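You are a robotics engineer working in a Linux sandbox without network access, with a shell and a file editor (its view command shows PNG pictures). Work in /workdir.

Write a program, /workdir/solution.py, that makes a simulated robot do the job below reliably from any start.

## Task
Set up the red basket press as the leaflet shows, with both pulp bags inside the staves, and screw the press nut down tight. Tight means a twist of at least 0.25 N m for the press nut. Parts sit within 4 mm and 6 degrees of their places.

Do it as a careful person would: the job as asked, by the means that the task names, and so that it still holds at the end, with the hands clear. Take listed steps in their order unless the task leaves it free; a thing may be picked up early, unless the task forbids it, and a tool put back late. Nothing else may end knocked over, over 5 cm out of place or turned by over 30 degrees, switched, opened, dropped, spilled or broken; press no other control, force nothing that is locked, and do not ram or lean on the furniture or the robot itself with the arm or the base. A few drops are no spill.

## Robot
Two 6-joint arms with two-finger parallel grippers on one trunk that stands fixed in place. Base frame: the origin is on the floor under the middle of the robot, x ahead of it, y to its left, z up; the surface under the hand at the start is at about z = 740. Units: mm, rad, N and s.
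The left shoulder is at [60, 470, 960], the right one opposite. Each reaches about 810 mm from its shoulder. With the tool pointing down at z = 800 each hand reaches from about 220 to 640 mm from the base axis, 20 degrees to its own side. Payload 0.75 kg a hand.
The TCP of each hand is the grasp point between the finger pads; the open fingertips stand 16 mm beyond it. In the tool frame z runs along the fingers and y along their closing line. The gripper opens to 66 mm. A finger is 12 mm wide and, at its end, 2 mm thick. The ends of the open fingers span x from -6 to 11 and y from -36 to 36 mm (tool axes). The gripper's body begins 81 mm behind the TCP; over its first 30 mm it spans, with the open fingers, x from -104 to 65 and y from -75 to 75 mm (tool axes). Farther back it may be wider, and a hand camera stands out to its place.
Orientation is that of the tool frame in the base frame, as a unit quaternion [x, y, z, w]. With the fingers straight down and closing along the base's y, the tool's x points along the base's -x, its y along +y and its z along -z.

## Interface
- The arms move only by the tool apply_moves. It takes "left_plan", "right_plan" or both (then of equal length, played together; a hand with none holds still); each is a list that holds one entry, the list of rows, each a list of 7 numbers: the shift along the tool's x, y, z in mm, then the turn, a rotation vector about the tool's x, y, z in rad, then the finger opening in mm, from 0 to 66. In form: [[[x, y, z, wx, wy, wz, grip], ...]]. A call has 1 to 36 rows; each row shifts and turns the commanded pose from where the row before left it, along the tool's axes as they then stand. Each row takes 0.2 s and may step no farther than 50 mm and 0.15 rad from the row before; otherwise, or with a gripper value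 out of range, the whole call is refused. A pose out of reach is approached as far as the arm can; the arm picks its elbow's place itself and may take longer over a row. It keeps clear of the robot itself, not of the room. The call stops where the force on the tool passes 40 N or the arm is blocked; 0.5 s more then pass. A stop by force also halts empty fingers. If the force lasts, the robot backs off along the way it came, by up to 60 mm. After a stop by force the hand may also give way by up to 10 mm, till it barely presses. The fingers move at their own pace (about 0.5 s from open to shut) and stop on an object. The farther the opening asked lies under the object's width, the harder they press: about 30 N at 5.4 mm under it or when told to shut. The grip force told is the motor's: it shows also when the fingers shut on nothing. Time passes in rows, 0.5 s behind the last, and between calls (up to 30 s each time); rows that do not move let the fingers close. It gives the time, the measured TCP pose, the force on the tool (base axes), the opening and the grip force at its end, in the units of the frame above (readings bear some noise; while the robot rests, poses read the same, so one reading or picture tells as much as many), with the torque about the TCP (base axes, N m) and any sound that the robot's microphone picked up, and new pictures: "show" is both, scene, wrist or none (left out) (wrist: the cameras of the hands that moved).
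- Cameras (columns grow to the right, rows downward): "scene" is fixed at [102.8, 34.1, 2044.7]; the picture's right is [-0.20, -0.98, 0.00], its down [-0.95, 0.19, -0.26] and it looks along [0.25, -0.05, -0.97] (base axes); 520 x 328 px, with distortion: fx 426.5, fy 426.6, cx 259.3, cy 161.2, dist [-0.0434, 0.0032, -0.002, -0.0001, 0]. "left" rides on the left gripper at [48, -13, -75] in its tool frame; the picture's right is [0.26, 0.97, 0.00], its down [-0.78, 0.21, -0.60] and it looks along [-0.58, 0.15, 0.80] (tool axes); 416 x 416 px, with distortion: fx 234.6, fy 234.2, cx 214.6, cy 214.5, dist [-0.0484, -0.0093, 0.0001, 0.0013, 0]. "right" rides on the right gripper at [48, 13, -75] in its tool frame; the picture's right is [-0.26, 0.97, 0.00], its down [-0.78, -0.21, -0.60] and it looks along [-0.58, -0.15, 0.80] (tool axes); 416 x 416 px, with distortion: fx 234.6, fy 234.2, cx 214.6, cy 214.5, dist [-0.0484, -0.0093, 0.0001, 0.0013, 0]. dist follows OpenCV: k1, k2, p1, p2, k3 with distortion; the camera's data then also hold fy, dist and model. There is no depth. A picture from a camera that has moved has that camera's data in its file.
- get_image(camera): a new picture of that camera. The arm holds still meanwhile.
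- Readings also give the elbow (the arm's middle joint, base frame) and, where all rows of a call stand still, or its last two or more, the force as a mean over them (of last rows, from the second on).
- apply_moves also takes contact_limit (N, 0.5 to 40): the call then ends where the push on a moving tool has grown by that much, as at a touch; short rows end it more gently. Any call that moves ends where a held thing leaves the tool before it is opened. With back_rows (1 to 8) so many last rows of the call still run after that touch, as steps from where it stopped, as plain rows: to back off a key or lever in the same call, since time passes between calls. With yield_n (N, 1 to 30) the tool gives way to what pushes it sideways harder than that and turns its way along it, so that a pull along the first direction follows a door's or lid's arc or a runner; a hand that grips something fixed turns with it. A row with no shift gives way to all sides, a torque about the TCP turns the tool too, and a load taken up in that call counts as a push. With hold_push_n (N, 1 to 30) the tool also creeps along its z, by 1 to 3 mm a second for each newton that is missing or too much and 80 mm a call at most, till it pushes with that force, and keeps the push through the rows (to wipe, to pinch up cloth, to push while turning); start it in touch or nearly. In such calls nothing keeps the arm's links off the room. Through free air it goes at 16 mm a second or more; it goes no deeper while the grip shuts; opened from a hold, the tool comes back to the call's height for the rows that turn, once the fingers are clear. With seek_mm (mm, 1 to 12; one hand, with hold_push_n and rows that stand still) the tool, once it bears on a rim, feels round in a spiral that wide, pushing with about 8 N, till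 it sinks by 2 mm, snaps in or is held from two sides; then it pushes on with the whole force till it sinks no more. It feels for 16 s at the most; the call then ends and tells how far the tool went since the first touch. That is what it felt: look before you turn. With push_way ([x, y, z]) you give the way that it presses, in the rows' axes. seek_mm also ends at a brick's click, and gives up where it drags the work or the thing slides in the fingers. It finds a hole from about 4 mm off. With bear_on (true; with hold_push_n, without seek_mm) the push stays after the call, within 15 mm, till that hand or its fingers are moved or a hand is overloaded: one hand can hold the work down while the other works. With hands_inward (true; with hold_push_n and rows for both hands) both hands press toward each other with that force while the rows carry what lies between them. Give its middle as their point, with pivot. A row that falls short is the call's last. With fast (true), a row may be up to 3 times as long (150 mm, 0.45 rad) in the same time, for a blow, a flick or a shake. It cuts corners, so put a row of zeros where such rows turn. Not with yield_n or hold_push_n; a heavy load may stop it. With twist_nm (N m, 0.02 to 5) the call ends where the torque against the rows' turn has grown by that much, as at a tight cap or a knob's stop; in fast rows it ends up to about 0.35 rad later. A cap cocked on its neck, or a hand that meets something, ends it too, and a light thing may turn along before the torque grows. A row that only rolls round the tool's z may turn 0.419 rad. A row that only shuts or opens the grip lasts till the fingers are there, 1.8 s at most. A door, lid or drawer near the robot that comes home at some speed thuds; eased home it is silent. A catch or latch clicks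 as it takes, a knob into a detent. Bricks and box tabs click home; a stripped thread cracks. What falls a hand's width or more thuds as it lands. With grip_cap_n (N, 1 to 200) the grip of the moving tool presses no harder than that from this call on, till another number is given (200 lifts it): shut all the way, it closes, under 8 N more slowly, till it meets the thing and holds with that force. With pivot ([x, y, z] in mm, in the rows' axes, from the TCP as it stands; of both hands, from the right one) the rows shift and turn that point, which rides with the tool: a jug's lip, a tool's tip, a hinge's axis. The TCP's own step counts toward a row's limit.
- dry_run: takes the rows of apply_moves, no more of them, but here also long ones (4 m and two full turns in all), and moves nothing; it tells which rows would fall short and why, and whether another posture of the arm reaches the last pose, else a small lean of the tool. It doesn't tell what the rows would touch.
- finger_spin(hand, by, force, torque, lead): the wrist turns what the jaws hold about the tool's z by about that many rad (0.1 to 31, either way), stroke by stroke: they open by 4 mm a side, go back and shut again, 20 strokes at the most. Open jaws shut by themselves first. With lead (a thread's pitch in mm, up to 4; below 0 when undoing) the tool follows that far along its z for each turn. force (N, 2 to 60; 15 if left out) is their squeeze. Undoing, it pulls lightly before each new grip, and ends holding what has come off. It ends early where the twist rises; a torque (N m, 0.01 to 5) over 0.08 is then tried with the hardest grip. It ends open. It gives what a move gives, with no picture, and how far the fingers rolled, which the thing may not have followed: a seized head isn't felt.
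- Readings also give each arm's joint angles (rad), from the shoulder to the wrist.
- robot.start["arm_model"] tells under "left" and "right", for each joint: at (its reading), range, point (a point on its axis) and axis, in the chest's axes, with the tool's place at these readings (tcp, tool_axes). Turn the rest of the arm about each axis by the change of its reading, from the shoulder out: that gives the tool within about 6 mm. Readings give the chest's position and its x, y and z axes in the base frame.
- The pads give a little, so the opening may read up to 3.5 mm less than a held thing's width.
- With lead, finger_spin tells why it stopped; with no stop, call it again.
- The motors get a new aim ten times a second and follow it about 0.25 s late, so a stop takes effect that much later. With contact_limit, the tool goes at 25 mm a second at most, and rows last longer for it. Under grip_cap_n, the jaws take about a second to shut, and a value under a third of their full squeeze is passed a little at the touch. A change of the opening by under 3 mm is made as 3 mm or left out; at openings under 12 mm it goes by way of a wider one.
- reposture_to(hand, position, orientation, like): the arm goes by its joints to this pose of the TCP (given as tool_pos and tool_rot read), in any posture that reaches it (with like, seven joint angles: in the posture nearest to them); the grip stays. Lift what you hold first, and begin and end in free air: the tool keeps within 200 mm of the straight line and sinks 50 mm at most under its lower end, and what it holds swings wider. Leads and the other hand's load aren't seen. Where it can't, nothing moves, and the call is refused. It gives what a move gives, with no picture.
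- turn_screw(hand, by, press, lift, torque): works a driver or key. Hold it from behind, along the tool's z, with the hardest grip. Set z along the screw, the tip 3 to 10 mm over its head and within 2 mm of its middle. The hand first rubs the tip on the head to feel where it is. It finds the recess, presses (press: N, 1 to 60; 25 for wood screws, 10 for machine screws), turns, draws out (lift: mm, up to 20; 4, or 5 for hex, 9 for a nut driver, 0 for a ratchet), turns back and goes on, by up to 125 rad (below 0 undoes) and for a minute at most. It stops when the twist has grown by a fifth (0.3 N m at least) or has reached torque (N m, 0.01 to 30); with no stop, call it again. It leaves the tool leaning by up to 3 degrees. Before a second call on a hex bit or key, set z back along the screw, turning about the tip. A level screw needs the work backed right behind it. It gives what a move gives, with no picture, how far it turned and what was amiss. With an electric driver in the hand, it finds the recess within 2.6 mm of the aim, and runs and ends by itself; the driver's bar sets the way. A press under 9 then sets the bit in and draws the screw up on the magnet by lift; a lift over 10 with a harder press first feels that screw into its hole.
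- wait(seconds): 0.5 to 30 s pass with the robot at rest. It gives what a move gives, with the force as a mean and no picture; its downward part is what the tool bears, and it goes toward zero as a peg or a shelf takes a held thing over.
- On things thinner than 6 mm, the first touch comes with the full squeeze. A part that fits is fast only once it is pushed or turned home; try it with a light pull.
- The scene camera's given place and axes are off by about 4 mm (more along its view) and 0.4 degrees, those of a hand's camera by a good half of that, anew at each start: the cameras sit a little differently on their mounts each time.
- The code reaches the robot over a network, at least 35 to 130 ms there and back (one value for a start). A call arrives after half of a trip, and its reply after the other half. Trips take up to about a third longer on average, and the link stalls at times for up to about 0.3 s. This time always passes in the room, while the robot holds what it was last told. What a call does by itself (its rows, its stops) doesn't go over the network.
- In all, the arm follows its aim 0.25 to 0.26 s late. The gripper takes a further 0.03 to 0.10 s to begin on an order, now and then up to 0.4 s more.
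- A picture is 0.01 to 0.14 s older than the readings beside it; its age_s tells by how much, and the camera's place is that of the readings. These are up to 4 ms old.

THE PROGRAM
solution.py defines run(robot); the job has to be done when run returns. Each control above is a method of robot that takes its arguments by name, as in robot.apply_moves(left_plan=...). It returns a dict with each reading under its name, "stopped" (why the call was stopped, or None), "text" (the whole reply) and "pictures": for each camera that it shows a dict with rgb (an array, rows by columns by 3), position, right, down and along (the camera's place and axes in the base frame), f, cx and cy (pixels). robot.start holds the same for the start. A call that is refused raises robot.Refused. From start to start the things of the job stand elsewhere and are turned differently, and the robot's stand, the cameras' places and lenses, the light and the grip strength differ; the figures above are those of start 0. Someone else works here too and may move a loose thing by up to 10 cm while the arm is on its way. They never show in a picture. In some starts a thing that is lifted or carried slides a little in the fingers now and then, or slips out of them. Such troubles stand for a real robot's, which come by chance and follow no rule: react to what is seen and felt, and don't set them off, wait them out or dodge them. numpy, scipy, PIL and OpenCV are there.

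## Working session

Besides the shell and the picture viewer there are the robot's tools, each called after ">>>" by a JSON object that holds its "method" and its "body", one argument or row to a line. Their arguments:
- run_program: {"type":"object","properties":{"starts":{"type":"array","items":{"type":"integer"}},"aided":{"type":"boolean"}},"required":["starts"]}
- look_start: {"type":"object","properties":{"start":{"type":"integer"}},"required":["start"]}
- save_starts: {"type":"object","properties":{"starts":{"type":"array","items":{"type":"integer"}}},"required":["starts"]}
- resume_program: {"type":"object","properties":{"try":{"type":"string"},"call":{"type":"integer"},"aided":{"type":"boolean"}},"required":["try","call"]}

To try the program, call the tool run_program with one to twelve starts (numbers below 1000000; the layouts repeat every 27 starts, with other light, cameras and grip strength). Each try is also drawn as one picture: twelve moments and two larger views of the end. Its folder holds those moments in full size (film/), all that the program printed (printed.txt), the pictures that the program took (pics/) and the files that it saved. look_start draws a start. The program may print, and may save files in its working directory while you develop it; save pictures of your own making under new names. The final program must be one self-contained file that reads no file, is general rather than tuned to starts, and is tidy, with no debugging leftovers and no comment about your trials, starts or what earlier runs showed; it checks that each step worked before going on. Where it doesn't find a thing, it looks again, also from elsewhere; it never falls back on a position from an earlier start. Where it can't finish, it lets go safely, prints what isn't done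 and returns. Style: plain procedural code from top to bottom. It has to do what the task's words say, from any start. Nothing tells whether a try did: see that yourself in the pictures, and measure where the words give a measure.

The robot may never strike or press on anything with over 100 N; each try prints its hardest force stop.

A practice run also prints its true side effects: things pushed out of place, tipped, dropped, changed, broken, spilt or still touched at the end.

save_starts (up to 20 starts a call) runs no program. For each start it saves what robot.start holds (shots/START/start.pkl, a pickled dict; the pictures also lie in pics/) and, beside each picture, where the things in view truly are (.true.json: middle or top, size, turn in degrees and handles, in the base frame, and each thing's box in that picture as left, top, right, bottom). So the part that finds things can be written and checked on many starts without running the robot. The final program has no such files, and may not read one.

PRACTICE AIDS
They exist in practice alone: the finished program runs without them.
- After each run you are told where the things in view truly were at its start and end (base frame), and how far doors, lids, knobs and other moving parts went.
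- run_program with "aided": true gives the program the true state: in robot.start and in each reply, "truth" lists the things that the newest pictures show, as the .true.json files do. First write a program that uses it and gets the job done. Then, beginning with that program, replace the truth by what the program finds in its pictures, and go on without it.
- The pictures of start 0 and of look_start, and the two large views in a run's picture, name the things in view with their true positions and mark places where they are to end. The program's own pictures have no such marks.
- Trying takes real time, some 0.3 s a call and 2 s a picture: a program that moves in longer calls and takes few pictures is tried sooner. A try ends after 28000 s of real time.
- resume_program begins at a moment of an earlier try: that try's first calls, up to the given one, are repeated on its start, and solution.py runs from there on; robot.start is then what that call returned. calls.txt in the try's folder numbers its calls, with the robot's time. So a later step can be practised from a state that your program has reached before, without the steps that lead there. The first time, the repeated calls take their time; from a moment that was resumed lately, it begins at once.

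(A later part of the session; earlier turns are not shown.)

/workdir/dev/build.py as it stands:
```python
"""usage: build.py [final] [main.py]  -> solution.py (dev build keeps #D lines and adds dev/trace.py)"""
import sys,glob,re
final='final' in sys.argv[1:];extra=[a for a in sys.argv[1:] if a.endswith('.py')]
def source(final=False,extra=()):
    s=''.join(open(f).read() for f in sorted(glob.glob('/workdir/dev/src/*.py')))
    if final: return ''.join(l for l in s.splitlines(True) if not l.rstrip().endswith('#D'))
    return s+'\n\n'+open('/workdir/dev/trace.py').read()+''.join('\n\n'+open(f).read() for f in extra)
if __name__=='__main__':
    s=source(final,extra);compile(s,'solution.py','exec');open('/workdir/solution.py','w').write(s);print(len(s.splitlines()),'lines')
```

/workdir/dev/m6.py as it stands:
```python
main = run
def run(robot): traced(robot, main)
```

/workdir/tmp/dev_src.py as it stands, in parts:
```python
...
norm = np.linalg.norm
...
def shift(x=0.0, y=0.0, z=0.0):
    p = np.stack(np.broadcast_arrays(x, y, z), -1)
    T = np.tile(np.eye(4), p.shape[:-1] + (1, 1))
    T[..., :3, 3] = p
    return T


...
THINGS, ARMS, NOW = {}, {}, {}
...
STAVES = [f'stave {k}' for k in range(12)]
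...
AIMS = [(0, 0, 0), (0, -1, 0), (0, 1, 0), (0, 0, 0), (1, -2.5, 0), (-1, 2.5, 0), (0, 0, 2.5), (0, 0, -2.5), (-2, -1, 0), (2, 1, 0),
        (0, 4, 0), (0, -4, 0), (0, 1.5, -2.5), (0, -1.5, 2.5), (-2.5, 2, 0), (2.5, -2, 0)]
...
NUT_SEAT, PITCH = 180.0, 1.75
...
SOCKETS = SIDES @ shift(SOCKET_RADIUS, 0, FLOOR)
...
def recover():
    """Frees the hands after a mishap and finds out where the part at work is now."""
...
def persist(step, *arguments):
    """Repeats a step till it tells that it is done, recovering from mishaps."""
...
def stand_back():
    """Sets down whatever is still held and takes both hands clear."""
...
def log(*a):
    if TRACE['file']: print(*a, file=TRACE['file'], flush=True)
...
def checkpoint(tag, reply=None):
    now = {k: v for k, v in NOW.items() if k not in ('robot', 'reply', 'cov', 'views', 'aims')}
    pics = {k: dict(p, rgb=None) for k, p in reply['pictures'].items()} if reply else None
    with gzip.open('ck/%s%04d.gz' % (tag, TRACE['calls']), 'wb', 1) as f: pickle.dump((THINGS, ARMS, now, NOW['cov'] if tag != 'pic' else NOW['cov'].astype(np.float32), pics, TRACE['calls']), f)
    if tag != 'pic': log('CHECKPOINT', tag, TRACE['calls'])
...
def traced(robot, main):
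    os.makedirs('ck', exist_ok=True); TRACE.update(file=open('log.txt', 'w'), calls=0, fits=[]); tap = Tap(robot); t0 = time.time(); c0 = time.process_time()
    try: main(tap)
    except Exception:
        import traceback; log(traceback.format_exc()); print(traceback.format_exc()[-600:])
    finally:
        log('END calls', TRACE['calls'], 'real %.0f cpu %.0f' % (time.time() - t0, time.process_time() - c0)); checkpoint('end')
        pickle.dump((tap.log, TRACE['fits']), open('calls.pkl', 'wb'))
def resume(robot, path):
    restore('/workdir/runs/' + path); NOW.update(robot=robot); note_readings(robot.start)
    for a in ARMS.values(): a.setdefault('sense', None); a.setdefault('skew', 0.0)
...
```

```bash
cd /workdir && export OMP_NUM_THREADS=1 OPENBLAS_NUM_THREADS=1 && cat > dev/m8.py <<'EOF'
def rest(robot):
    resume(robot, CK)
    NOW.setdefault('aims', cycle(AIMS))
    name, seat = NOW['at work on']
    log('at work on', name)
    if RECOVER:
        try: recover()
        except Trouble as t: log('RECOVER FAILED', t); raise
    used = [THINGS[s]['T'][:3, 3] for s in NOW['seated'] if s in STAVES]
    empty = sorted((S for S in SOCKETS if min([norm(u - S[:3, 3]) for u in used], default=9) > 5), key=lambda S: norm(S - seat))
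    todo = [('stave', advance, STAVES, S) for S in empty]
    todo += [(name, advance, [name], shift(z=z)) for name, z in (('hoop', 121), ('plate', 100), ('block', 150), ('washer', 174)) if name not in NOW['seated']]
    for label, *step in (todo + [('screwing', screw_on, shift(z=NUT_SEAT))])[:COUNT]:
        log('STEP', label); persist(*step); checkpoint('step')
    stand_back()
CK, RECOVER, COUNT = '048_start249/ck/mishap0457.gz', True, 2
def run(robot): traced(robot, rest)
EOF
python dev/build.py dev/m8.py
```

```text
2188 lines
```

>>> {"method": "resume_program", "body": {
  "try": "runs/048_start249",
  "call": 457
}}

```text
start 249: the program ran to its end; ended at 1249 s after 75 calls; force stops 0; side effects: none; picture: runs/049_start249/film.png
truly, at the start (base frame, mm): oak stave middle [411.0, 274.0, 803.0], turned -95.0 degrees; oak stave middle [406.0, 224.0, 803.0], turned -95.0 degrees; oak stave middle [402.0, 175.0, 803.0], turned -95.0 degrees; oak stave middle [477.0, 268.0, 803.0], turned -95.0 degrees; oak stave middle [472.0, 219.0, 803.0], turned -95.0 degrees; oak stave middle [468.0, 169.0, 803.0], turned -95.0 degrees; oak stave middle [542.0, 263.0, 803.0], turned -95.0 degrees; oak stave middle [538.0, 213.0, 803.0], turned -95.0 degrees; oak stave middle [534.0, 163.0, 803.0], turned -95.0 degrees; oak stave middle [608.0, 257.0, 803.0], turned -95.0 degrees; oak stave middle [604.0, 207.0, 803.0], turned -95.0 degrees; oak stave middle [599.0, 157.0, 803.0], turned -95.0 degrees; pulp bag middle [337.0, 231.0, 775.0], turned 92.0 degrees; pulp bag middle [380.0, -17.0, 775.0], turned -116.0 degrees; iron hoop middle [556.0, -260.0, 751.0], turned -170.0 degrees; pressing plate middle [356.0, -205.0, 765.0], turned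 -158.0 degrees
truly, at the end (base frame, mm): oak stave middle [520.0, 6.0, 825.0], turned 0.0 degrees; oak stave middle [548.0, -99.0, 825.0], turned -150.0 degrees; oak stave middle [471.0, -22.0, 825.0], turned -120.0 degrees; oak stave middle [576.0, -50.0, 825.0], turned -90.0 degrees; oak stave middle [520.0, -106.0, 825.0], turned 180.0 degrees; oak stave middle [471.0, -78.0, 825.0], turned 120.0 degrees; oak stave middle [492.0, -1.0, 825.0], turned -150.0 degrees; oak stave middle [492.0, -98.0, 825.0], turned -30.0 degrees; oak stave middle [464.0, -50.0, 825.0], turned -90.0 degrees; oak stave middle [568.0, -78.0, 825.0], turned -120.0 degrees; oak stave middle [569.0, -22.0, 825.0], turned -60.0 degrees; oak stave middle [548.0, -2.0, 825.0], turned -30.0 degrees; pulp bag middle [494.0, -51.0, 805.0], turned 90.0 degrees; pulp bag middle [546.0, -49.0, 805.0], turned -90.0 degrees; iron hoop middle [556.0, -260.0, 751.0], turned -170.0 degrees; pressing plate middle [356.0, -205.0, 765.0], turned -158.0 degrees
```

```bash
cd /workdir && grep -v "^   fit .* \(base\|rack\) \|^   move\|settle\|picture\|travel" runs/049_start249/log.txt | cut -c1-180 | head -40; echo; for p in "232 517" "232 636" "243 317" "244 492" "246 449" "249 262"; do set -- $p; echo "=== $1"; n=$(grep -n "MISHAP #$2" runs/048_start$1/log.txt | cut -d: -f1); sed -n "$((n-22)),$((n+12))p" runs/048_start$1/log.txt | grep -v "^   fit .* \(base\|rack\) \|settle\|CHECKP\|move#\|None\|travel" | cut -c1-170; done
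```

```text
at work on stave 3
  find stave 3 0.06 (array([357., -88., 740.]), 34)
  find stave 3 0.03 (array([ 392., -151.,  740.]), 28)
  find stave 3 0.4 (array([362., -62., 745.]), 177)
   fit right stave 3 n=242 sh=0.86 m=0.79 s=6.5 [-0.32 -0.45  0.39 -0.58 -0.01 -0.04] sw -0.79 
STEP stave
PLAN #465 stave 3 right pick cost 6.3 t90 z40 w20 -> hand-over t40 z95 w9
   fit right stave 3 n=302 sh=0.89 m=0.70 s=1.6 [-0.13 -0.59  0.29 -0.24  0.01 -0.03] sw -0.08 
   fit right stave 3 n=370 sh=0.91 m=0.73 s=0.6 [ 0.01 -0.13  0.08 -0.06  0.04  0.04] sw -0.02 
  shut right stave 3 20.0 20.966666666666665 [-0.94 -0.21 -0.2   0.   -0.   -0.  ] 23.2
PLAN #474 stave 3 right held cost 3.4 t90 z39 w20 -> hand-over t40 z95 w9
   fit left stave 3 n=118 sh=0.45 m=0.73 s=0.8 [-0.11  0.1  -1.42  0.03  0.52 -0.07] sw -0.08 
   fit left stave 3 n=118 sh=0.45 m=0.73 s=0.4 [-0.16  0.25 -1.59 -0.02  0.52 -0.1 ] sw -0.25 
  shut left stave 3 9.1 9.936405388543585 [ 0.04  0.36 -0.87 -0.   -0.    0.  ] 23.6
PLAN #483 stave 3 left held cost 0.4 t40 z94 w9
   fit left stave 3 n=96 sh=0.26 m=0.79 s=4.3 [-1.45  0.25  0.35 -0.02  0.83 -0.  ] sw -0.50 
   fit left stave 3 n=94 sh=0.25 m=0.79 s=4.2 [-1.46  0.3   0.31 -0.04  0.82 -0.01] sw -0.20 
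   fit left stave 3 n=99 sh=0.26 m=0.71 s=3.4 [ 0.24  1.33  0.3   0.82 -0.11  0.07] sw -0.29 
==  sighted [-0.5  2.1 33.5  1.1  0.1 -0.1] sd [0.29 0.83 0.55 0.49 0.16 0.44]
   fit right stave 3 n=78 sh=0.22 m=0.83 s=3.8 [ 0.26 -1.   -0.18 -0.71 -0.14 -0.04] sw -0.33 
==  sighted [-0.7  0.2 31.   0.2  0.  -0.1] sd [0.25 0.33 0.32 0.24 0.14 0.43]
==  poised [-0.2  0.4 28.9 -0.  -0.   0.1] sd [0.47 0.51 0.52 0.25 0.16 0.43]
==  pushed [ 0.2  0.2 21.2  0.1 -0.   0. ] sd [0.53 0.56 0.58 0.25 0.17 0.44]
==  pushed [ 0.3 -0.1 16.8 -0.  -0.1 -0.1] sd [0.54 0.57 0.59 0.25 0.17 0.44]
==  down [ 0.1  0.7 10.8 -0.  -0.1 -0.1] sd [0.56 0.6  0.61 0.26 0.17 0.44]
   fit left stave 3 n=73 sh=0.29 m=0.73 s=0.8 [ 0.23 -0.05 -0.2  -0.52 -0.21  1.3 ] sw 0.10 
==  seated [ 0.1  0.  -0.1 -0.5 -0.2  0.2] sd [0.32 0.39 0.46 0.4  0.2  2.13]
CHECKPOINT step 503
STEP stave
PLAN #503 stave 6 left pick cost 6.1 t40 z104 w9
   fit left stave 6 n=83 sh=0.32 m=0.73 s=18.2 [ 2.65  0.85 -0.55  0.01 -0.16  0.19] sw -0.28 
  shut left stave 6 9.1 9.946085025704333 [-1.46 -0.31  0.05  0.01 -0.    0.01] 23.0
PLAN #510 stave 6 left held cost 0.5 t40 z103 w9
   fit left stave 6 n=84 sh=0.24 m=0.70 s=0.7 [ 0.04  0.88  0.53  0.2  -0.09 -0.02] sw -0.14 
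   fit left stave 6 n=85 sh=0.25 m=0.71 s=0.9 [ 0.04  1.72  0.53  0.56 -0.12 -0.02] sw -0.17 
   fit left stave 6 n=72 sh=0.21 m=0.78 s=0.9 [-0.17 -0.52 -0.14 -0.39  0.07 -0.01] sw -0.18 
==  sighted [-1.  -0.2 32.3 -0.2  0.1  0.1] sd [0.36 1.84 0.68 0.72 0.17 0.44]
   fit right stave 6 n=49 sh=0.15 m=0.80 s=1.8 [ 0.02 -0.62  0.06 -0.18 -0.    0.01] sw 0.35 
==  sighted [-0.8 -1.4 30.6 -0.5  0.1  0.2] sd [0.32 0.32 0.48 0.39 0.16 0.44]
==  poised [-0.6  0.4 30.5  0.2  0.  -0.1] sd [0.54 0.47 0.59 0.4  0.18 0.44]

=== 232
  picture #512 ['right']
   fit right hoop n=56 sh=0.11 m=0.79 s=0.4 [ 0.04 -0.1   0.04 -0.01 -0.    0.01] sw 0.16 
   fit right plate n=382 sh=0.60 m=0.71 s=59.3 [ 1.   -0.12 -3.93 -0.2  -2.17 -0.22] sw -0.16 NO
==  sighted [  0.2  -0.1 100.5   0.1   0.2  -0.1] sd [0.27 0.25 0.47 0.15 0.16 0.66]
  picture #514 ['left']
   fit left hoop n=223 sh=0.62 m=0.69 s=1.3 [-0.35 -0.21  0.11  0.02 -0.05  0.06] sw 0.09 
   fit left plate n=169 sh=0.55 m=0.46 s=5.4 [ 0.02  0.72 -0.97  1.18  0.66  0.04] sw 0.13 NO
==  sighted [ -0.5  -0.  100.6   0.1   0.1  -0.1] sd [0.29 0.29 0.48 0.15 0.16 0.66]
  picture #516 ['left']
   fit left hoop n=274 sh=0.73 m=0.73 s=2.0 [-0.04 -0.1  -0.52  0.07 -0.15  0.07] sw 0.12 
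   fit left plate n=88 sh=0.39 m=0.44 s=1.6 [ 0.71  0.27  0.39  0.35 -0.56 -0.04] sw 0.15 NO
MISHAP #517 the plate has moved in the fingers
PLAN #519 plate right held cost 0.0 t15 z38 w36
  picture #521 ['right']
   fit right hoop n=51 sh=0.10 m=0.80 s=0.2 [ 0.01  0.04  0.03  0.01 -0.   -0.01] sw 0.15 
   fit right plate n=380 sh=0.60 m=0.71 s=26.5 [ 1.08 -0.14 -4.1  -0.24 -2.1  -0.01] sw -0.10 
   fit right plate n=368 sh=0.58 m=0.48 s=2.4 [ 0.93 -0.07 -3.2  -0.63 -4.23 -0.77] sw -0.31 NO
=== 232
   fit right hoop n=158 sh=0.29 m=0.75 s=0.8 [-0.16 -0.11  0.18 -0.01  0.03  0.03] sw 0.15 
   fit right plate n=92 sh=0.23 m=0.59 s=0.2 [-0.05 -0.02  0.   -0.   -0.01  0.  ] sw 0.11 
   fit right nut n=188 sh=0.37 m=0.79 s=40.7 [-0.3   0.02 -3.2   0.63 -0.65  2.67] sw -0.07 NO
==  sighted [-0.2  0.5 20.2  0.  -0.2  0.1] sd [0.32 0.27 0.38 0.42 0.43 0.37]
  picture #633 ['left']
   fit left hoop n=150 sh=0.33 m=0.73 s=0.6 [-0.08 -0.1   0.13  0.05 -0.07  0.03] sw 0.14 
   fit left plate n=23 sh=0.06 m=0.73 s=0.0 [-0.01  0.03 -0.01 -0.   -0.   -0.01] sw 0.03 
   fit left nut n=100 sh=0.32 m=0.78 s=40.1 [ 0.48  0.52 -4.03  0.26 -0.26  1.85] sw 0.17 NO
==  sighted [-1.   0.6 18.4 -0.  -0.1  0.1] sd [0.34 0.29 0.4  0.42 0.43 0.37]
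  picture #635 ['left']
   fit left hoop n=232 sh=0.53 m=0.66 s=0.4 [-0.3  -0.05  0.29  0.04  0.01  0.05] sw 0.09 
   fit left plate n=40 sh=0.11 m=0.60 s=0.1 [-0.01  0.01  0.01  0.   -0.03  0.01] sw 0.05 
   fit left nut n=60 sh=0.21 m=0.41 s=1.5 [ 0.31  0.03 -0.64 -0.32 -0.51  0.09] sw 0.06 NO
MISHAP #636 the nut has moved in the fingers
PLAN #638 nut right held cost 0.0 t15 z18 w27
  picture #640 ['right']
   fit right hoop n=156 sh=0.30 m=0.74 s=0.3 [-0.04  0.04  0.01  0.   -0.   -0.02] sw 0.14 
   fit right plate n=75 sh=0.20 m=0.61 s=0.2 [-0.07 -0.03 -0.01 -0.   -0.    0.  ] sw 0.09 
   fit right nut n=192 sh=0.39 m=0.79 s=43.7 [-0.2  -0.16 -5.46  0.06 -0.42  2.3 ] sw -0.00 NO
=== 243
==  pushed [-0.4 -0.6 15.5  0.   0.  -0.1] sd [0.63 1.   0.89 0.42 0.18 0.49]
==  down [-0.5 -0.4  7.7  0.   0.  -0.1] sd [0.66 1.02 0.9  0.42 0.19 0.49]
  picture #313 ['right']
   fit right stave 1 n=57 sh=0.32 m=0.74 s=1.6 [ 0.06 -0.01 -0.11 -0.41 -0.04  0.78] sw -0.33 
==  seated [ 0.1 -0.  -0.1 -0.4 -0.   0.1] sd [0.32 0.39 0.48 0.32 0.21 2.14]
STEP stave 8 of 12
PLAN #313 stave 4 left pick cost 3.5 t75 z55 w9 -> hand-over t15 z95 w9
  picture #317 ['left']
   fit left stave 4 n=33 sh=0.07 m=0.41 s=0.6 [ 0.37  0.13 -0.13  0.02 -0.    0.06] sw -0.11 NO
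MISHAP #317 the stave 4 is not where it was
  picture #320 ['left']
PLAN #320 stave 4 left pick cost 3.5 t75 z55 w9 -> hand-over t15 z95 w9
  picture #323 ['left']
=== 244
   fit scene hoop n=61 sh=0.42 m=0.79 s=0.1 [-0.07  0.06  0.31  0.01 -0.    0.02] sw -0.02 
  picture #487 ['right']
  find plate 0.29 (array([ 353., -302.,  740.]), 0)
  picture #489 ['right']
   fit right plate n=190 sh=0.61 m=0.81 s=0.4 [ 0.1   1.25  0.33  0.04  0.11 -0.01] sw -0.03 
PLAN #489 plate right pick cost 0.4 t20 z38 w39
  picture #492 ['right']
   fit right plate n=309 sh=0.59 m=0.21 s=0.5 [ 0.52 -0.09  0.01 -0.06  0.01  0.01] sw 0.10 NO
MISHAP #492 the plate is not where it was
  picture #495 ['right']
   fit right plate n=323 sh=0.70 m=0.26 s=3.4 [ 0.38  4.9   1.09  0.46 -2.31 -0.07] sw 0.18 NO
  picture #497 ['left']
=== 246
  picture #442 ['scene']
  picture #444 ['right']
  find hoop 0.28 (array([ 504., -188.,  740.]), 0)
  picture #446 ['right']
   fit right hoop n=272 sh=0.67 m=0.85 s=1.3 [-0.23 -0.43 -0.59  0.04  0.07 -0.07] sw -0.08 
PLAN #446 hoop right pick cost 1.8 t30 z19 w14
  picture #449 ['right']
   fit right hoop n=196 sh=0.25 m=0.27 s=0.8 [ 0.29  0.25 -0.1  -0.01 -0.06 -0.  ] sw -0.13 NO
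MISHAP #449 the hoop is not where it was
  picture #452 ['right']
   fit right hoop n=324 sh=0.54 m=0.28 s=0.2 [-0.16  0.19 -0.45  0.18 -0.31 -0.15] sw -0.04 NO
  picture #454 ['left']
   fit left hoop n=230 sh=0.62 m=0.32 s=6.8 [-1.47  3.29 -4.94 -4.16  2.25  0.56] sw 0.08 NO
=== 249
  picture #257 ['left']
   fit left stave 2 n=139 sh=0.30 m=0.56 s=32.5 [ -0.26 -14.68   2.01  -9.07   0.19  -0.09] sw -0.37 NO
==  sighted [-1.6  3.1 33.2  0.5  0.1 -0.2] sd [0.35 0.6  0.75 0.39 0.19 0.45]
  picture #259 ['right']
   fit right stave 2 n=14 sh=0.06 m=0.43 s=0.4 [ 0.01  1.29  0.48  0.64 -0.    0.  ] sw -0.06 NO
==  sighted [-1.5  2.5 33.2  0.5  0.2 -0.4] sd [0.37 0.61 0.76 0.39 0.19 0.44]
  picture #261 ['right']
   fit right stave 2 n=33 sh=0.12 m=0.51 s=0.7 [ 0.06 -1.04  0.3  -0.97  0.02 -0.02] sw 0.06 NO
MISHAP #262 the stave 2 has moved in the fingers
PLAN #264 stave 2 left held cost 0.0 t46 z93 w9
  picture #266 ['left']
   fit left stave 2 n=125 sh=0.28 m=0.61 s=36.0 [ -0.74 -11.65  -0.01  -6.77   0.38   0.18] sw -0.58 NO
   fit left stave 2 n=176 sh=0.37 m=0.70 s=10.6 [ -0.27 -19.01   0.96 -12.17   0.19   0.82] sw -0.60 
   fit left stave 2 n=180 sh=0.38 m=0.69 s=18.3 [ -0.36 -18.05   1.43 -11.45   0.26   0.82] sw -0.60 
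```

```bash
cd /workdir && export OMP_NUM_THREADS=1 OPENBLAS_NUM_THREADS=1 && python dev/build.py dev/m6.py && python dev/undef.py; df -h /workdir | tail -1; du -sh runs
```

```text
2173 lines
undefined set()
unused set()
 free in height {'name', 'seat', 'mouth'}
2079 lines; longest 159
/dev/vda        252G  7.0G   75G   9% /
4.5G	runs
```

>>> {"method": "run_program", "body": {
  "starts": [280,282,283,284,285,287,288,289,290,292,293,294]
}}

```text
start 280: the program ran to its end; ended at 1851 s after 816 calls; force stops 0; side effects: none; picture: runs/050_start280/film.png
truly, at the start (base frame, mm): oak stave middle [356.0, 292.0, 803.0], turned -113.0 degrees; oak stave middle [336.0, 246.0, 803.0], turned -113.0 degrees; oak stave middle [317.0, 200.0, 803.0], turned -113.0 degrees; oak stave middle [417.0, 266.0, 803.0], turned -113.0 degrees; oak stave middle [397.0, 220.0, 803.0], turned -113.0 degrees; oak stave middle [378.0, 174.0, 803.0], turned -113.0 degrees; oak stave middle [477.0, 241.0, 803.0], turned -113.0 degrees; oak stave middle [458.0, 195.0, 803.0], turned -113.0 degrees; oak stave middle [438.0, 149.0, 803.0], turned -113.0 degrees; oak stave middle [538.0, 215.0, 803.0], turned -113.0 degrees; oak stave middle [519.0, 169.0, 803.0], turned -113.0 degrees; oak stave middle [499.0, 123.0, 803.0], turned -113.0 degrees; pulp bag middle [275.0, 15.0, 775.0], turned 74.0 degrees; pulp bag middle [338.0, -85.0, 775.0], turned 7.0 degrees; iron hoop middle [528.0, -288.0, 751.0], turned -90.0 degrees; pressing plate middle [359.0, -198.0, 765.0], turned -98.0 degrees
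truly, at the end (base frame, mm): oak stave middle [526.0, -50.0, 825.0], turned -90.0 degrees; oak stave middle [519.0, -22.0, 825.0], turned -60.0 degrees; oak stave middle [442.0, -2.0, 825.0], turned 30.0 degrees; oak stave middle [518.0, -78.0, 825.0], turned -120.0 degrees; oak stave middle [470.0, 6.0, 825.0], turned 180.0 degrees; oak stave middle [470.0, -105.0, 825.0], turned 0.0 degrees; oak stave middle [498.0, -1.0, 825.0], turned -30.0 degrees; oak stave middle [442.0, -98.0, 825.0], turned -30.0 degrees; oak stave middle [421.0, -22.0, 825.0], turned -120.0 degrees; oak stave middle [414.0, -50.0, 825.0], turned -90.0 degrees; oak stave middle [422.0, -77.0, 825.0], turned -60.0 degrees; iron hoop middle [470.0, -47.0, 872.0], turned 167.0 degrees; pressing plate middle [471.0, -50.0, 865.0], turned -158.0 degrees; pressing block middle [470.0, -50.0, 902.0], turned 90.0 degrees; thrust washer middle [470.0, -50.0, 917.0], turned 141.0 degrees; press nut middle [470.0, -50.0, 931.0], turned 86.0 degrees
The press is set up and its nut is tight.

start 282: the program ran to its end; ended at 2013 s after 838 calls; force stops 0; side effects: none; picture: runs/050_start282/film.png
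truly, at the start (base frame, mm): oak stave middle [300.0, 181.0, 803.0], turned -88.0 degrees; oak stave middle [301.0, 131.0, 803.0], turned -88.0 degrees; oak stave middle [303.0, 81.0, 803.0], turned -88.0 degrees; oak stave middle [365.0, 184.0, 803.0], turned -88.0 degrees; oak stave middle [367.0, 134.0, 803.0], turned -88.0 degrees; oak stave middle [369.0, 84.0, 803.0], turned -88.0 degrees; oak stave middle [431.0, 186.0, 803.0], turned -88.0 degrees; oak stave middle [433.0, 136.0, 803.0], turned -88.0 degrees; oak stave middle [435.0, 86.0, 803.0], turned -88.0 degrees; oak stave middle [497.0, 189.0, 803.0], turned -88.0 degrees; oak stave middle [499.0, 139.0, 803.0], turned -88.0 degrees; oak stave middle [501.0, 89.0, 803.0], turned -88.0 degrees; pulp bag middle [301.0, -59.0, 775.0], turned 23.0 degrees; pulp bag middle [360.0, -192.0, 775.0], turned 16.0 degrees; iron hoop middle [521.0, -265.0, 751.0], turned 43.0 degrees; pressing plate middle [342.0, -298.0, 765.0], turned 10.0 degrees
truly, at the end (base frame, mm): oak stave middle [519.0, -72.0, 825.0], turned -60.0 degrees; oak stave middle [498.0, -148.0, 825.0], turned -150.0 degrees; oak stave middle [422.0, -128.0, 825.0], turned -59.0 degrees; oak stave middle [470.0, -155.0, 825.0], turned -180.0 degrees; oak stave middle [422.0, -72.0, 825.0], turned -120.0 degrees; oak stave middle [526.0, -100.0, 825.0], turned -90.0 degrees; oak stave middle [498.0, -51.0, 825.0], turned -30.0 degrees; oak stave middle [414.0, -100.0, 825.0], turned -90.0 degrees; oak stave middle [518.0, -128.0, 825.0], turned -120.0 degrees; oak stave middle [442.0, -148.0, 825.0], turned -31.0 degrees; iron hoop middle [471.0, -97.0, 872.0], turned -133.0 degrees; pressing plate middle [469.0, -101.0, 865.0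], turned -111.0 degrees; pressing block middle [469.0, -101.0, 902.0], turned -91.0 degrees; thrust washer middle [469.0, -100.0, 917.0], turned 178.0 degrees; press nut middle [470.0, -100.0, 931.0], turned 86.0 degrees; pusher block middle [310.0, 525.0, 755.0], turned -90.0 degrees
The press is set up and its nut is tight.

start 283: the program ran to its end; ended at 1127 s after 450 calls; force stops 0; side effects: none; picture: runs/050_start283/film.png
truly, at the start (base frame, mm): oak stave middle [411.0, 288.0, 803.0], turned -95.0 degrees; oak stave middle [407.0, 238.0, 803.0], turned -95.0 degrees; oak stave middle [402.0, 189.0, 803.0], turned -95.0 degrees; oak stave middle [477.0, 282.0, 803.0], turned -95.0 degrees; oak stave middle [473.0, 233.0, 803.0], turned -95.0 degrees; oak stave middle [468.0, 183.0, 803.0], turned -95.0 degrees; oak stave middle [543.0, 277.0, 803.0], turned -95.0 degrees; oak stave middle [538.0, 227.0, 803.0], turned -95.0 degrees; oak stave middle [534.0, 177.0, 803.0], turned -95.0 degrees; oak stave middle [608.0, 271.0, 803.0], turned -95.0 degrees; oak stave middle [604.0, 221.0, 803.0], turned -95.0 degrees; oak stave middle [600.0, 171.0, 803.0], turned -95.0 degrees; pulp bag middle [415.0, 66.0, 775.0], turned 0.0 degrees; pulp bag middle [407.0, -25.0, 775.0], turned -104.0 degrees; iron hoop middle [639.0, -168.0, 751.0], turned 13.0 degrees; pressing plate middle [481.0, -201.0, 765.0], turned -175.0 degrees
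truly, at the end (base frame, mm): oak stave middle [542.0, 48.0, 825.0], turned -150.0 degrees; oak stave middle [521.0, 28.0, 825.0], turned -120.0 degrees; oak stave middle [400.0, 188.0, 803.0], turned -95.0 degrees; oak stave middle [626.0, 0.0, 825.0], turned 90.0 degrees; oak stave middle [470.0, 233.0, 803.0], turned -95.0 degrees; oak stave middle [466.0, 183.0, 803.0], turned -95.0 degrees; oak stave middle [618.0, -28.0, 825.0], turned -120.0 degrees; oak stave middle [489.0, 179.0, 758.0], turned 69.0 degrees; oak stave middle [531.0, 177.0, 803.0], turned -95.0 degrees; oak stave middle [618.0, 28.0, 825.0], turned -60.0 degrees; oak stave middle [598.0, 49.0, 825.0], turned -30.0 degrees; oak stave middle [570.0, 56.0, 825.0], turned 0.0 degrees; pulp bag middle [597.0, 2.0, 805.0], turned -87.0 degrees; pulp bag middle [543.0, 2.0, 805.0], turned 90.0 degrees; iron hoop middle [639.0, -168.0, 751.0], turned 13.0 degrees; pressing plate middle [481.0, -201.0, 765.0], turned -175.0 degrees
Not done: stave 8 of 12 and all that follows, because the fingers did not shut on the stave 7.

start 284: the program ran to its end; ended at 2121 s after 888 calls; force stops 0; side effects: none; picture: runs/050_start284/film.png
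truly, at the start (base frame, mm): oak stave middle [352.0, 110.0, 803.0], turned -81.0 degrees; oak stave middle [360.0, 60.0, 803.0], turned -81.0 degrees; oak stave middle [369.0, 11.0, 803.0], turned -81.0 degrees; oak stave middle [418.0, 120.0, 803.0], turned -81.0 degrees; oak stave middle [426.0, 71.0, 803.0], turned -81.0 degrees; oak stave middle [434.0, 22.0, 803.0], turned -81.0 degrees; oak stave middle [483.0, 131.0, 803.0], turned -81.0 degrees; oak stave middle [491.0, 82.0, 803.0], turned -81.0 degrees; oak stave middle [499.0, 32.0, 803.0], turned -81.0 degrees; oak stave middle [548.0, 142.0, 803.0], turned -81.0 degrees; oak stave middle [556.0, 93.0, 803.0], turned -81.0 degrees; oak stave middle [564.0, 43.0, 803.0], turned -81.0 degrees; pulp bag middle [288.0, 136.0, 775.0], turned -99.0 degrees; pulp bag middle [310.0, -162.0, 775.0], turned 58.0 degrees; iron hoop middle [531.0, -321.0, 751.0], turned -158.0 degrees; pressing plate middle [336.0, -376.0, 765.0], turned -141.0 degrees
truly, at the end (base frame, mm): oak stave middle [414.0, -150.0, 825.0], turned -89.0 degrees; oak stave middle [442.0, -198.0, 825.0], turned -30.0 degrees; oak stave middle [470.0, -206.0, 825.0], turned 0.0 degrees; oak stave middle [421.0, -122.0, 825.0], turned -120.0 degrees; oak stave middle [422.0, -178.0, 825.0], turned -60.0 degrees; oak stave middle [526.0, -150.0, 825.0], turned -90.0 degrees; oak stave middle [519.0, -178.0, 825.0], turned -120.0 degrees; oak stave middle [442.0, -102.0, 825.0], turned -150.0 degrees; oak stave middle [518.0, -123.0, 825.0], turned -60.0 degrees; oak stave middle [498.0, -198.0, 825.0], turned -150.0 degrees; pulp bag middle [496.0, -148.0, 805.0], turned -89.0 degrees; pulp bag middle [442.0, -150.0, 805.0], turned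 90.0 degrees; iron hoop middle [469.0, -152.0, 872.0], turned 9.0 degrees; pressing plate middle [470.0, -149.0, 865.0], turned 113.0 degrees; pressing block middle [470.0, -150.0, 902.0], turned 90.0 degrees; thrust washer middle [470.0, -151.0, 917.0], turned 97.0 degrees
The press is set up and its nut is tight.

start 285: the program ran to its end; ended at 1796 s after 829 calls; force stops 0; side effects: none; picture: runs/050_start285/film.png
truly, at the start (base frame, mm): oak stave middle [340.0, 296.0, 803.0], turned -94.0 degrees; oak stave middle [337.0, 246.0, 803.0], turned -94.0 degrees; oak stave middle [333.0, 196.0, 803.0], turned -94.0 degrees; oak stave middle [406.0, 291.0, 803.0], turned -94.0 degrees; oak stave middle [403.0, 241.0, 803.0], turned -94.0 degrees; oak stave middle [399.0, 192.0, 803.0], turned -94.0 degrees; oak stave middle [472.0, 287.0, 803.0], turned -94.0 degrees; oak stave middle [469.0, 237.0, 803.0], turned -94.0 degrees; oak stave middle [465.0, 187.0, 803.0], turned -94.0 degrees; oak stave middle [538.0, 282.0, 803.0], turned -94.0 degrees; oak stave middle [534.0, 232.0, 803.0], turned -94.0 degrees; oak stave middle [531.0, 182.0, 803.0], turned -94.0 degrees; pulp bag middle [346.0, 63.0, 775.0], turned -161.0 degrees; pulp bag middle [356.0, -32.0, 775.0], turned 26.0 degrees; iron hoop middle [585.0, -138.0, 751.0], turned -40.0 degrees; pressing plate middle [365.0, -300.0, 765.0], turned -149.0 degrees
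truly, at the end (base frame, mm): oak stave middle [576.0, 50.0, 825.0], turned -90.0 degrees; oak stave middle [492.0, 99.0, 825.0], turned -150.0 degrees; oak stave middle [569.0, 22.0, 825.0], turned -120.0 degrees; oak stave middle [520.0, -6.0, 825.0], turned 0.0 degrees; oak stave middle [492.0, 1.0, 825.0], turned 150.0 degrees; oak stave middle [569.0, 78.0, 825.0], turned 120.0 degrees; oak stave middle [472.0, 23.0, 825.0], turned 120.0 degrees; oak stave middle [548.0, 98.0, 825.0], turned -31.0 degrees; oak stave middle [464.0, 50.0, 825.0], turned -90.0 degrees; iron hoop middle [519.0, 50.0, 872.0], turned -21.0 degrees; pressing plate middle [521.0, 51.0, 865.0], turned -173.0 degrees; pressing block middle [519.0, 51.0, 902.0], turned -90.0 degrees; thrust washer middle [520.0, 50.0, 917.0], turned -97.0 degrees; press nut middle [520.0, 50.0, 931.0], turned -63.0 degrees; pusher block middle [360.0, 675.0, 755.0], turned -90.0 degrees; washer rest middle [474.0, -292.0, 751.0], turned -97.0 degrees
The press is set up and its nut is tight.

start 287: the program ran to its end; ended at 1965 s after 864 calls; force stops 0; side effects: none; picture: runs/050_start287/film.png
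truly, at the start (base frame, mm): oak stave middle [347.0, 304.0, 803.0], turned -90.0 degrees; oak stave middle [347.0, 254.0, 803.0], turned -90.0 degrees; oak stave middle [347.0, 204.0, 803.0], turned -90.0 degrees; oak stave middle [413.0, 305.0, 803.0], turned -90.0 degrees; oak stave middle [413.0, 255.0, 803.0], turned -90.0 degrees; oak stave middle [413.0, 205.0, 803.0], turned -90.0 degrees; oak stave middle [479.0, 305.0, 803.0], turned -90.0 degrees; oak stave middle [479.0, 255.0, 803.0], turned -90.0 degrees; oak stave middle [479.0, 205.0, 803.0], turned -90.0 degrees; oak stave middle [545.0, 305.0, 803.0], turned -90.0 degrees; oak stave middle [545.0, 255.0, 803.0], turned -90.0 degrees; oak stave middle [545.0, 205.0, 803.0], turned -90.0 degrees; pulp bag middle [326.0, 62.0, 775.0], turned -151.0 degrees; pulp bag middle [315.0, -112.0, 775.0], turned -152.0 degrees; iron hoop middle [521.0, -164.0, 751.0], turned -93.0 degrees; pressing plate middle [332.0, -290.0, 765.0], turned 27.0 degrees
truly, at the end (base frame, mm): oak stave middle [526.0, 0.0, 825.0], turned -90.0 degrees; oak stave middle [442.0, 48.0, 825.0], turned 30.0 degrees; oak stave middle [414.0, 0.0, 825.0], turned 90.0 degrees; oak stave middle [518.0, -28.0, 825.0], turned -120.0 degrees; oak stave middle [519.0, 28.0, 825.0], turned 120.0 degrees; oak stave middle [498.0, -48.0, 825.0], turned -150.0 degrees; oak stave middle [470.0, -56.0, 825.0], turned -180.0 degrees; oak stave middle [422.0, -28.0, 825.0], turned -60.0 degrees; iron hoop middle [470.0, -3.0, 872.0], turned -73.0 degrees; pressing plate middle [470.0, 0.0, 865.0], turned -35.0 degrees; pressing block middle [469.0, 1.0, 902.0], turned -90.0 degrees; thrust washer middle [470.0, 0.0, 917.0], turned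 -113.0 degrees; press nut middle [470.0, 0.0, 931.0], turned 98.0 degrees; pusher block middle [310.0, 625.0, 755.0], turned -90.0 degrees; washer rest middle [445.0, 735.0, 751.0], turned -90.0 degrees; stave holder middle [444.0, 255.0, 755.0], turned -89.0 degrees
The press is set up and its nut is tight.

start 288: the program ran to its end; ended at 1927 s after 865 calls; force stops 0; side effects: none; picture: runs/050_start288/film.png
truly, at the start (base frame, mm): oak stave middle [392.0, 259.0, 803.0], turned -60.0 degrees; oak stave middle [417.0, 216.0, 803.0], turned -60.0 degrees; oak stave middle [442.0, 173.0, 803.0], turned -60.0 degrees; oak stave middle [449.0, 293.0, 803.0], turned -60.0 degrees; oak stave middle [474.0, 250.0, 803.0], turned -60.0 degrees; oak stave middle [499.0, 206.0, 803.0], turned -60.0 degrees; oak stave middle [506.0, 326.0, 803.0], turned -60.0 degrees; oak stave middle [531.0, 283.0, 803.0], turned -60.0 degrees; oak stave middle [556.0, 240.0, 803.0], turned -60.0 degrees; oak stave middle [563.0, 360.0, 803.0], turned -60.0 degrees; oak stave middle [588.0, 316.0, 803.0], turned -60.0 degrees; oak stave middle [613.0, 273.0, 803.0], turned -60.0 degrees; pulp bag middle [306.0, 66.0, 775.0], turned -82.0 degrees; pulp bag middle [338.0, -74.0, 775.0], turned 167.0 degrees; iron hoop middle [526.0, -170.0, 751.0], turned 57.0 degrees; pressing plate middle [311.0, -205.0, 765.0], turned 132.0 degrees
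truly, at the end (base frame, mm): oak stave middle [442.0, -48.0, 825.0], turned -30.0 degrees; oak stave middle [519.0, 28.0, 825.0], turned 120.0 degrees; oak stave middle [470.0, 56.0, 825.0], turned 0.0 degrees; oak stave middle [442.0, 49.0, 825.0], turned -149.0 degrees; oak stave middle [422.0, -28.0, 825.0], turned 120.0 degrees; oak stave middle [470.0, -56.0, 825.0], turned 0.0 degrees; oak stave middle [421.0, 28.0, 825.0], turned 59.0 degrees; oak stave middle [414.0, 0.0, 825.0], turned -90.0 degrees; oak stave middle [498.0, -48.0, 825.0], turned -150.0 degrees; oak stave middle [526.0, 0.0, 825.0], turned -90.0 degrees; oak stave middle [519.0, -28.0, 825.0], turned -120.0 degrees; iron hoop middle [470.0, 0.0, 872.0], turned 111.0 degrees; pressing plate middle [471.0, 1.0, 865.0], turned 54.0 degrees; pressing block middle [471.0, 1.0, 902.0], turned 90.0 degrees; thrust washer middle [469.0, 1.0, 917.0], turned -110.0 degrees; press nut middle [470.0, 0.0, 931.0], turned 101.0 degrees
The press is set up and its nut is tight.

start 289: the program ran to its end; ended at 1804 s after 802 calls; force stops 0; side effects: none; picture: runs/050_start289/film.png
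truly, at the start (base frame, mm): oak stave middle [416.0, 360.0, 803.0], turned -61.0 degrees; oak stave middle [440.0, 317.0, 803.0], turned -61.0 degrees; oak stave middle [464.0, 273.0, 803.0], turned -61.0 degrees; oak stave middle [474.0, 392.0, 803.0], turned -61.0 degrees; oak stave middle [498.0, 349.0, 803.0], turned -61.0 degrees; oak stave middle [522.0, 305.0, 803.0], turned -61.0 degrees; oak stave middle [531.0, 424.0, 803.0], turned -61.0 degrees; oak stave middle [556.0, 381.0, 803.0], turned -61.0 degrees; oak stave middle [580.0, 337.0, 803.0], turned -61.0 degrees; oak stave middle [589.0, 456.0, 803.0], turned -61.0 degrees; oak stave middle [613.0, 413.0, 803.0], turned -61.0 degrees; oak stave middle [638.0, 369.0, 803.0], turned -61.0 degrees; pulp bag middle [356.0, 177.0, 775.0], turned 33.0 degrees; pulp bag middle [268.0, 172.0, 775.0], turned 88.0 degrees; iron hoop middle [522.0, -89.0, 751.0], turned 157.0 degrees; pressing plate middle [338.0, -51.0, 765.0], turned 86.0 degrees
truly, at the end (base frame, mm): oak stave middle [422.0, 72.0, 825.0], turned 120.0 degrees; oak stave middle [442.0, 149.0, 825.0], turned 30.0 degrees; oak stave middle [470.0, 156.0, 825.0], turned 0.0 degrees; oak stave middle [518.0, 128.0, 825.0], turned 120.0 degrees; oak stave middle [414.0, 100.0, 825.0], turned 90.0 degrees; oak stave middle [498.0, 149.0, 825.0], turned 150.0 degrees; oak stave middle [525.0, 100.0, 825.0], turned 90.0 degrees; oak stave middle [442.0, 51.0, 825.0], turned 150.0 degrees; oak stave middle [422.0, 128.0, 825.0], turned -120.0 degrees; oak stave middle [470.0, 44.0, 825.0], turned 0.0 degrees; oak stave middle [518.0, 72.0, 825.0], turned -120.0 degrees; pulp bag middle [445.0, 98.0, 805.0], turned 90.0 degrees; iron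 hoop middle [467.0, 101.0, 872.0], turned 160.0 degrees; pressing plate middle [471.0, 99.0, 865.0], turned 127.0 degrees; pressing block middle [469.0, 100.0, 902.0], turned 90.0 degrees; thrust washer middle [470.0, 99.0, 917.0], turned 9.0 degrees
The press is set up and its nut is tight.

start 290: the program ran to its end; ended at 2277 s after 915 calls; force stops 0; side effects: none; picture: runs/050_start290/film.png
truly, at the start (base frame, mm): oak stave middle [395.0, 259.0, 803.0], turned -108.0 degrees; oak stave middle [379.0, 211.0, 803.0], turned -108.0 degrees; oak stave middle [364.0, 164.0, 803.0], turned -108.0 degrees; oak stave middle [458.0, 238.0, 803.0], turned -108.0 degrees; oak stave middle [442.0, 191.0, 803.0], turned -108.0 degrees; oak stave middle [427.0, 143.0, 803.0], turned -108.0 degrees; oak stave middle [520.0, 218.0, 803.0], turned -108.0 degrees; oak stave middle [505.0, 170.0, 803.0], turned -108.0 degrees; oak stave middle [489.0, 123.0, 803.0], turned -108.0 degrees; oak stave middle [583.0, 197.0, 803.0], turned -108.0 degrees; oak stave middle [568.0, 149.0, 803.0], turned -108.0 degrees; oak stave middle [552.0, 102.0, 803.0], turned -108.0 degrees; pulp bag middle [322.0, 6.0, 775.0], turned 19.0 degrees; pulp bag middle [301.0, -172.0, 775.0], turned 38.0 degrees; iron hoop middle [532.0, -290.0, 751.0], turned -46.0 degrees; pressing plate middle [333.0, -351.0, 765.0], turned -128.0 degrees
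truly, at the end (base frame, mm): oak stave middle [519.0, -72.0, 825.0], turned -60.0 degrees; oak stave middle [519.0, -128.0, 825.0], turned -120.0 degrees; oak stave middle [421.0, -72.0, 825.0], turned 60.0 degrees; oak stave middle [526.0, -100.0, 825.0], turned -90.0 degrees; oak stave middle [470.0, -44.0, 825.0], turned 0.0 degrees; oak stave middle [414.0, -100.0, 825.0], turned -90.0 degrees; oak stave middle [498.0, -51.0, 825.0], turned -29.0 degrees; oak stave middle [442.0, -52.0, 825.0], turned -150.0 degrees; oak stave middle [442.0, -148.0, 825.0], turned -30.0 degrees; oak stave middle [470.0, -156.0, 825.0], turned 180.0 degrees; oak stave middle [498.0, -148.0, 825.0], turned -150.0 degrees; oak stave middle [422.0, -128.0, 825.0], turned -60.0 degrees; pulp bag middle [443.0, -101.0, 805.0], turned 90.0 degrees; pulp bag middle [497.0, -100.0, 805.0], turned -90.0 degrees; iron hoop middle [471.0, -99.0, 872.0], turned 121.0 degrees; pressing plate middle [470.0, -99.0, 865.0], turned 112.0 degrees
The press is set up and its nut is tight.

start 292: the program ran to its end; ended at 1997 s after 902 calls; force stops 0; side effects: none; picture: runs/050_start292/film.png
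truly, at the start (base frame, mm): oak stave middle [402.0, 276.0, 803.0], turned -87.0 degrees; oak stave middle [404.0, 226.0, 803.0], turned -87.0 degrees; oak stave middle [406.0, 176.0, 803.0], turned -87.0 degrees; oak stave middle [468.0, 279.0, 803.0], turned -87.0 degrees; oak stave middle [470.0, 229.0, 803.0], turned -87.0 degrees; oak stave middle [472.0, 179.0, 803.0], turned -87.0 degrees; oak stave middle [534.0, 282.0, 803.0], turned -87.0 degrees; oak stave middle [536.0, 232.0, 803.0], turned -87.0 degrees; oak stave middle [538.0, 182.0, 803.0], turned -87.0 degrees; oak stave middle [600.0, 285.0, 803.0], turned -87.0 degrees; oak stave middle [602.0, 235.0, 803.0], turned -87.0 degrees; oak stave middle [604.0, 185.0, 803.0], turned -87.0 degrees; pulp bag middle [372.0, 28.0, 775.0], turned -60.0 degrees; pulp bag middle [347.0, -102.0, 775.0], turned 118.0 degrees; iron hoop middle [562.0, -224.0, 751.0], turned 100.0 degrees; pressing plate middle [386.0, -225.0, 765.0], turned -173.0 degrees
truly, at the end (base frame, mm): oak stave middle [569.0, -22.0, 825.0], turned -60.0 degrees; oak stave middle [548.0, -98.0, 825.0], turned -150.0 degrees; oak stave middle [472.0, -22.0, 825.0], turned -120.0 degrees; oak stave middle [575.0, -50.0, 825.0], turned -90.0 degrees; oak stave middle [520.0, -106.0, 825.0], turned 180.0 degrees; oak stave middle [472.0, -78.0, 825.0], turned -60.0 degrees; oak stave middle [520.0, 7.0, 825.0], turned 0.0 degrees; oak stave middle [492.0, -98.0, 825.0], turned -30.0 degrees; oak stave middle [464.0, -50.0, 825.0], turned -90.0 degrees; oak stave middle [492.0, -1.0, 825.0], turned -150.0 degrees; oak stave middle [569.0, -78.0, 825.0], turned -120.0 degrees; oak stave middle [548.0, -1.0, 825.0], turned -30.0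 degrees; pulp bag middle [546.0, -48.0, 805.0], turned -90.0 degrees; pulp bag middle [494.0, -51.0, 805.0], turned 90.0 degrees; iron hoop middle [519.0, -49.0, 872.0], turned 121.0 degrees; pressing plate middle [520.0, -49.0, 865.0], turned 143.0 degrees
The press is set up and its nut is tight.

start 293: the program ran to its end; ended at 1974 s after 890 calls; force stops 0; side effects: none; picture: runs/050_start293/film.png
truly, at the start (base frame, mm): oak stave middle [393.0, 330.0, 803.0], turned -91.0 degrees; oak stave middle [392.0, 280.0, 803.0], turned -91.0 degrees; oak stave middle [391.0, 230.0, 803.0], turned -91.0 degrees; oak stave middle [459.0, 330.0, 803.0], turned -91.0 degrees; oak stave middle [458.0, 280.0, 803.0], turned -91.0 degrees; oak stave middle [457.0, 230.0, 803.0], turned -91.0 degrees; oak stave middle [525.0, 329.0, 803.0], turned -91.0 degrees; oak stave middle [524.0, 279.0, 803.0], turned -91.0 degrees; oak stave middle [523.0, 229.0, 803.0], turned -91.0 degrees; oak stave middle [591.0, 328.0, 803.0], turned -91.0 degrees; oak stave middle [590.0, 278.0, 803.0], turned -91.0 degrees; oak stave middle [589.0, 228.0, 803.0], turned -91.0 degrees; pulp bag middle [359.0, 64.0, 775.0], turned -117.0 degrees; pulp bag middle [325.0, -59.0, 775.0], turned -88.0 degrees; iron hoop middle [525.0, -190.0, 751.0], turned 150.0 degrees; pressing plate middle [368.0, -224.0, 765.0], turned 86.0 degrees
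truly, at the end (base frame, mm): oak stave middle [498.0, -48.0, 825.0], turned -150.0 degrees; oak stave middle [526.0, 0.0, 825.0], turned -90.0 degrees; oak stave middle [519.0, 28.0, 825.0], turned 120.0 degrees; oak stave middle [519.0, -28.0, 825.0], turned -120.0 degrees; oak stave middle [470.0, -55.0, 825.0], turned 180.0 degrees; oak stave middle [470.0, 56.0, 825.0], turned -180.0 degrees; oak stave middle [422.0, 28.0, 825.0], turned -120.0 degrees; oak stave middle [415.0, 0.0, 825.0], turned -90.0 degrees; oak stave middle [442.0, 48.0, 825.0], turned 30.0 degrees; iron hoop middle [473.0, 2.0, 872.0], turned -158.0 degrees; pressing plate middle [469.0, 0.0, 865.0], turned 26.0 degrees; pressing block middle [469.0, -1.0, 902.0], turned -89.0 degrees; thrust washer middle [469.0, 0.0, 917.0], turned -140.0 degrees; press nut middle [470.0, 0.0, 931.0], turned 6.0 degrees; washer rest middle [491.0, -356.0, 751.0], turned -97.0 degrees; washer rest middle [445.0, 735.0, 751.0], turned -90.0 degrees
The press is set up and its nut is tight.

start 294: the program ran to its end; ended at 1960 s after 881 calls; force stops 0; side effects: none; picture: runs/050_start294/film.png
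truly, at the start (base frame, mm): oak stave middle [464.0, 406.0, 803.0], turned -111.0 degrees; oak stave middle [446.0, 360.0, 803.0], turned -111.0 degrees; oak stave middle [428.0, 313.0, 803.0], turned -111.0 degrees; oak stave middle [526.0, 382.0, 803.0], turned -111.0 degrees; oak stave middle [508.0, 336.0, 803.0], turned -111.0 degrees; oak stave middle [490.0, 289.0, 803.0], turned -111.0 degrees; oak stave middle [588.0, 359.0, 803.0], turned -111.0 degrees; oak stave middle [569.0, 312.0, 803.0], turned -111.0 degrees; oak stave middle [551.0, 265.0, 803.0], turned -111.0 degrees; oak stave middle [649.0, 335.0, 803.0], turned -111.0 degrees; oak stave middle [631.0, 288.0, 803.0], turned -111.0 degrees; oak stave middle [613.0, 241.0, 803.0], turned -111.0 degrees; pulp bag middle [395.0, 117.0, 775.0], turned 48.0 degrees; pulp bag middle [350.0, 0.0, 775.0], turned -175.0 degrees; iron hoop middle [562.0, -120.0, 751.0], turned -74.0 degrees; pressing plate middle [345.0, -179.0, 765.0], turned 174.0 degrees
truly, at the end (base frame, mm): oak stave middle [569.0, 22.0, 825.0], turned -120.0 degrees; oak stave middle [576.0, 50.0, 825.0], turned -90.0 degrees; oak stave middle [568.0, 78.0, 825.0], turned 120.0 degrees; oak stave middle [520.0, -6.0, 825.0], turned 0.0 degrees; oak stave middle [520.0, 106.0, 825.0], turned 180.0 degrees; oak stave middle [492.0, 99.0, 825.0], turned -150.0 degrees; oak stave middle [548.0, 99.0, 825.0], turned 151.0 degrees; oak stave middle [492.0, 2.0, 825.0], turned 150.0 degrees; oak stave middle [472.0, 22.0, 825.0], turned 120.0 degrees; pulp bag middle [546.0, 51.0, 805.0], turned -91.0 degrees; pulp bag middle [495.0, 49.0, 805.0], turned 90.0 degrees; iron hoop middle [519.0, 51.0, 872.0], turned -57.0 degrees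; pressing plate middle [520.0, 50.0, 865.0], turned -169.0 degrees; pressing block middle [520.0, 49.0, 902.0], turned 89.0 degrees; thrust washer middle [520.0, 50.0, 917.0], turned -82.0 degrees; press nut middle [520.0, 50.0, 931.0], turned -65.0 degrees
The press is set up and its nut is tight.
```

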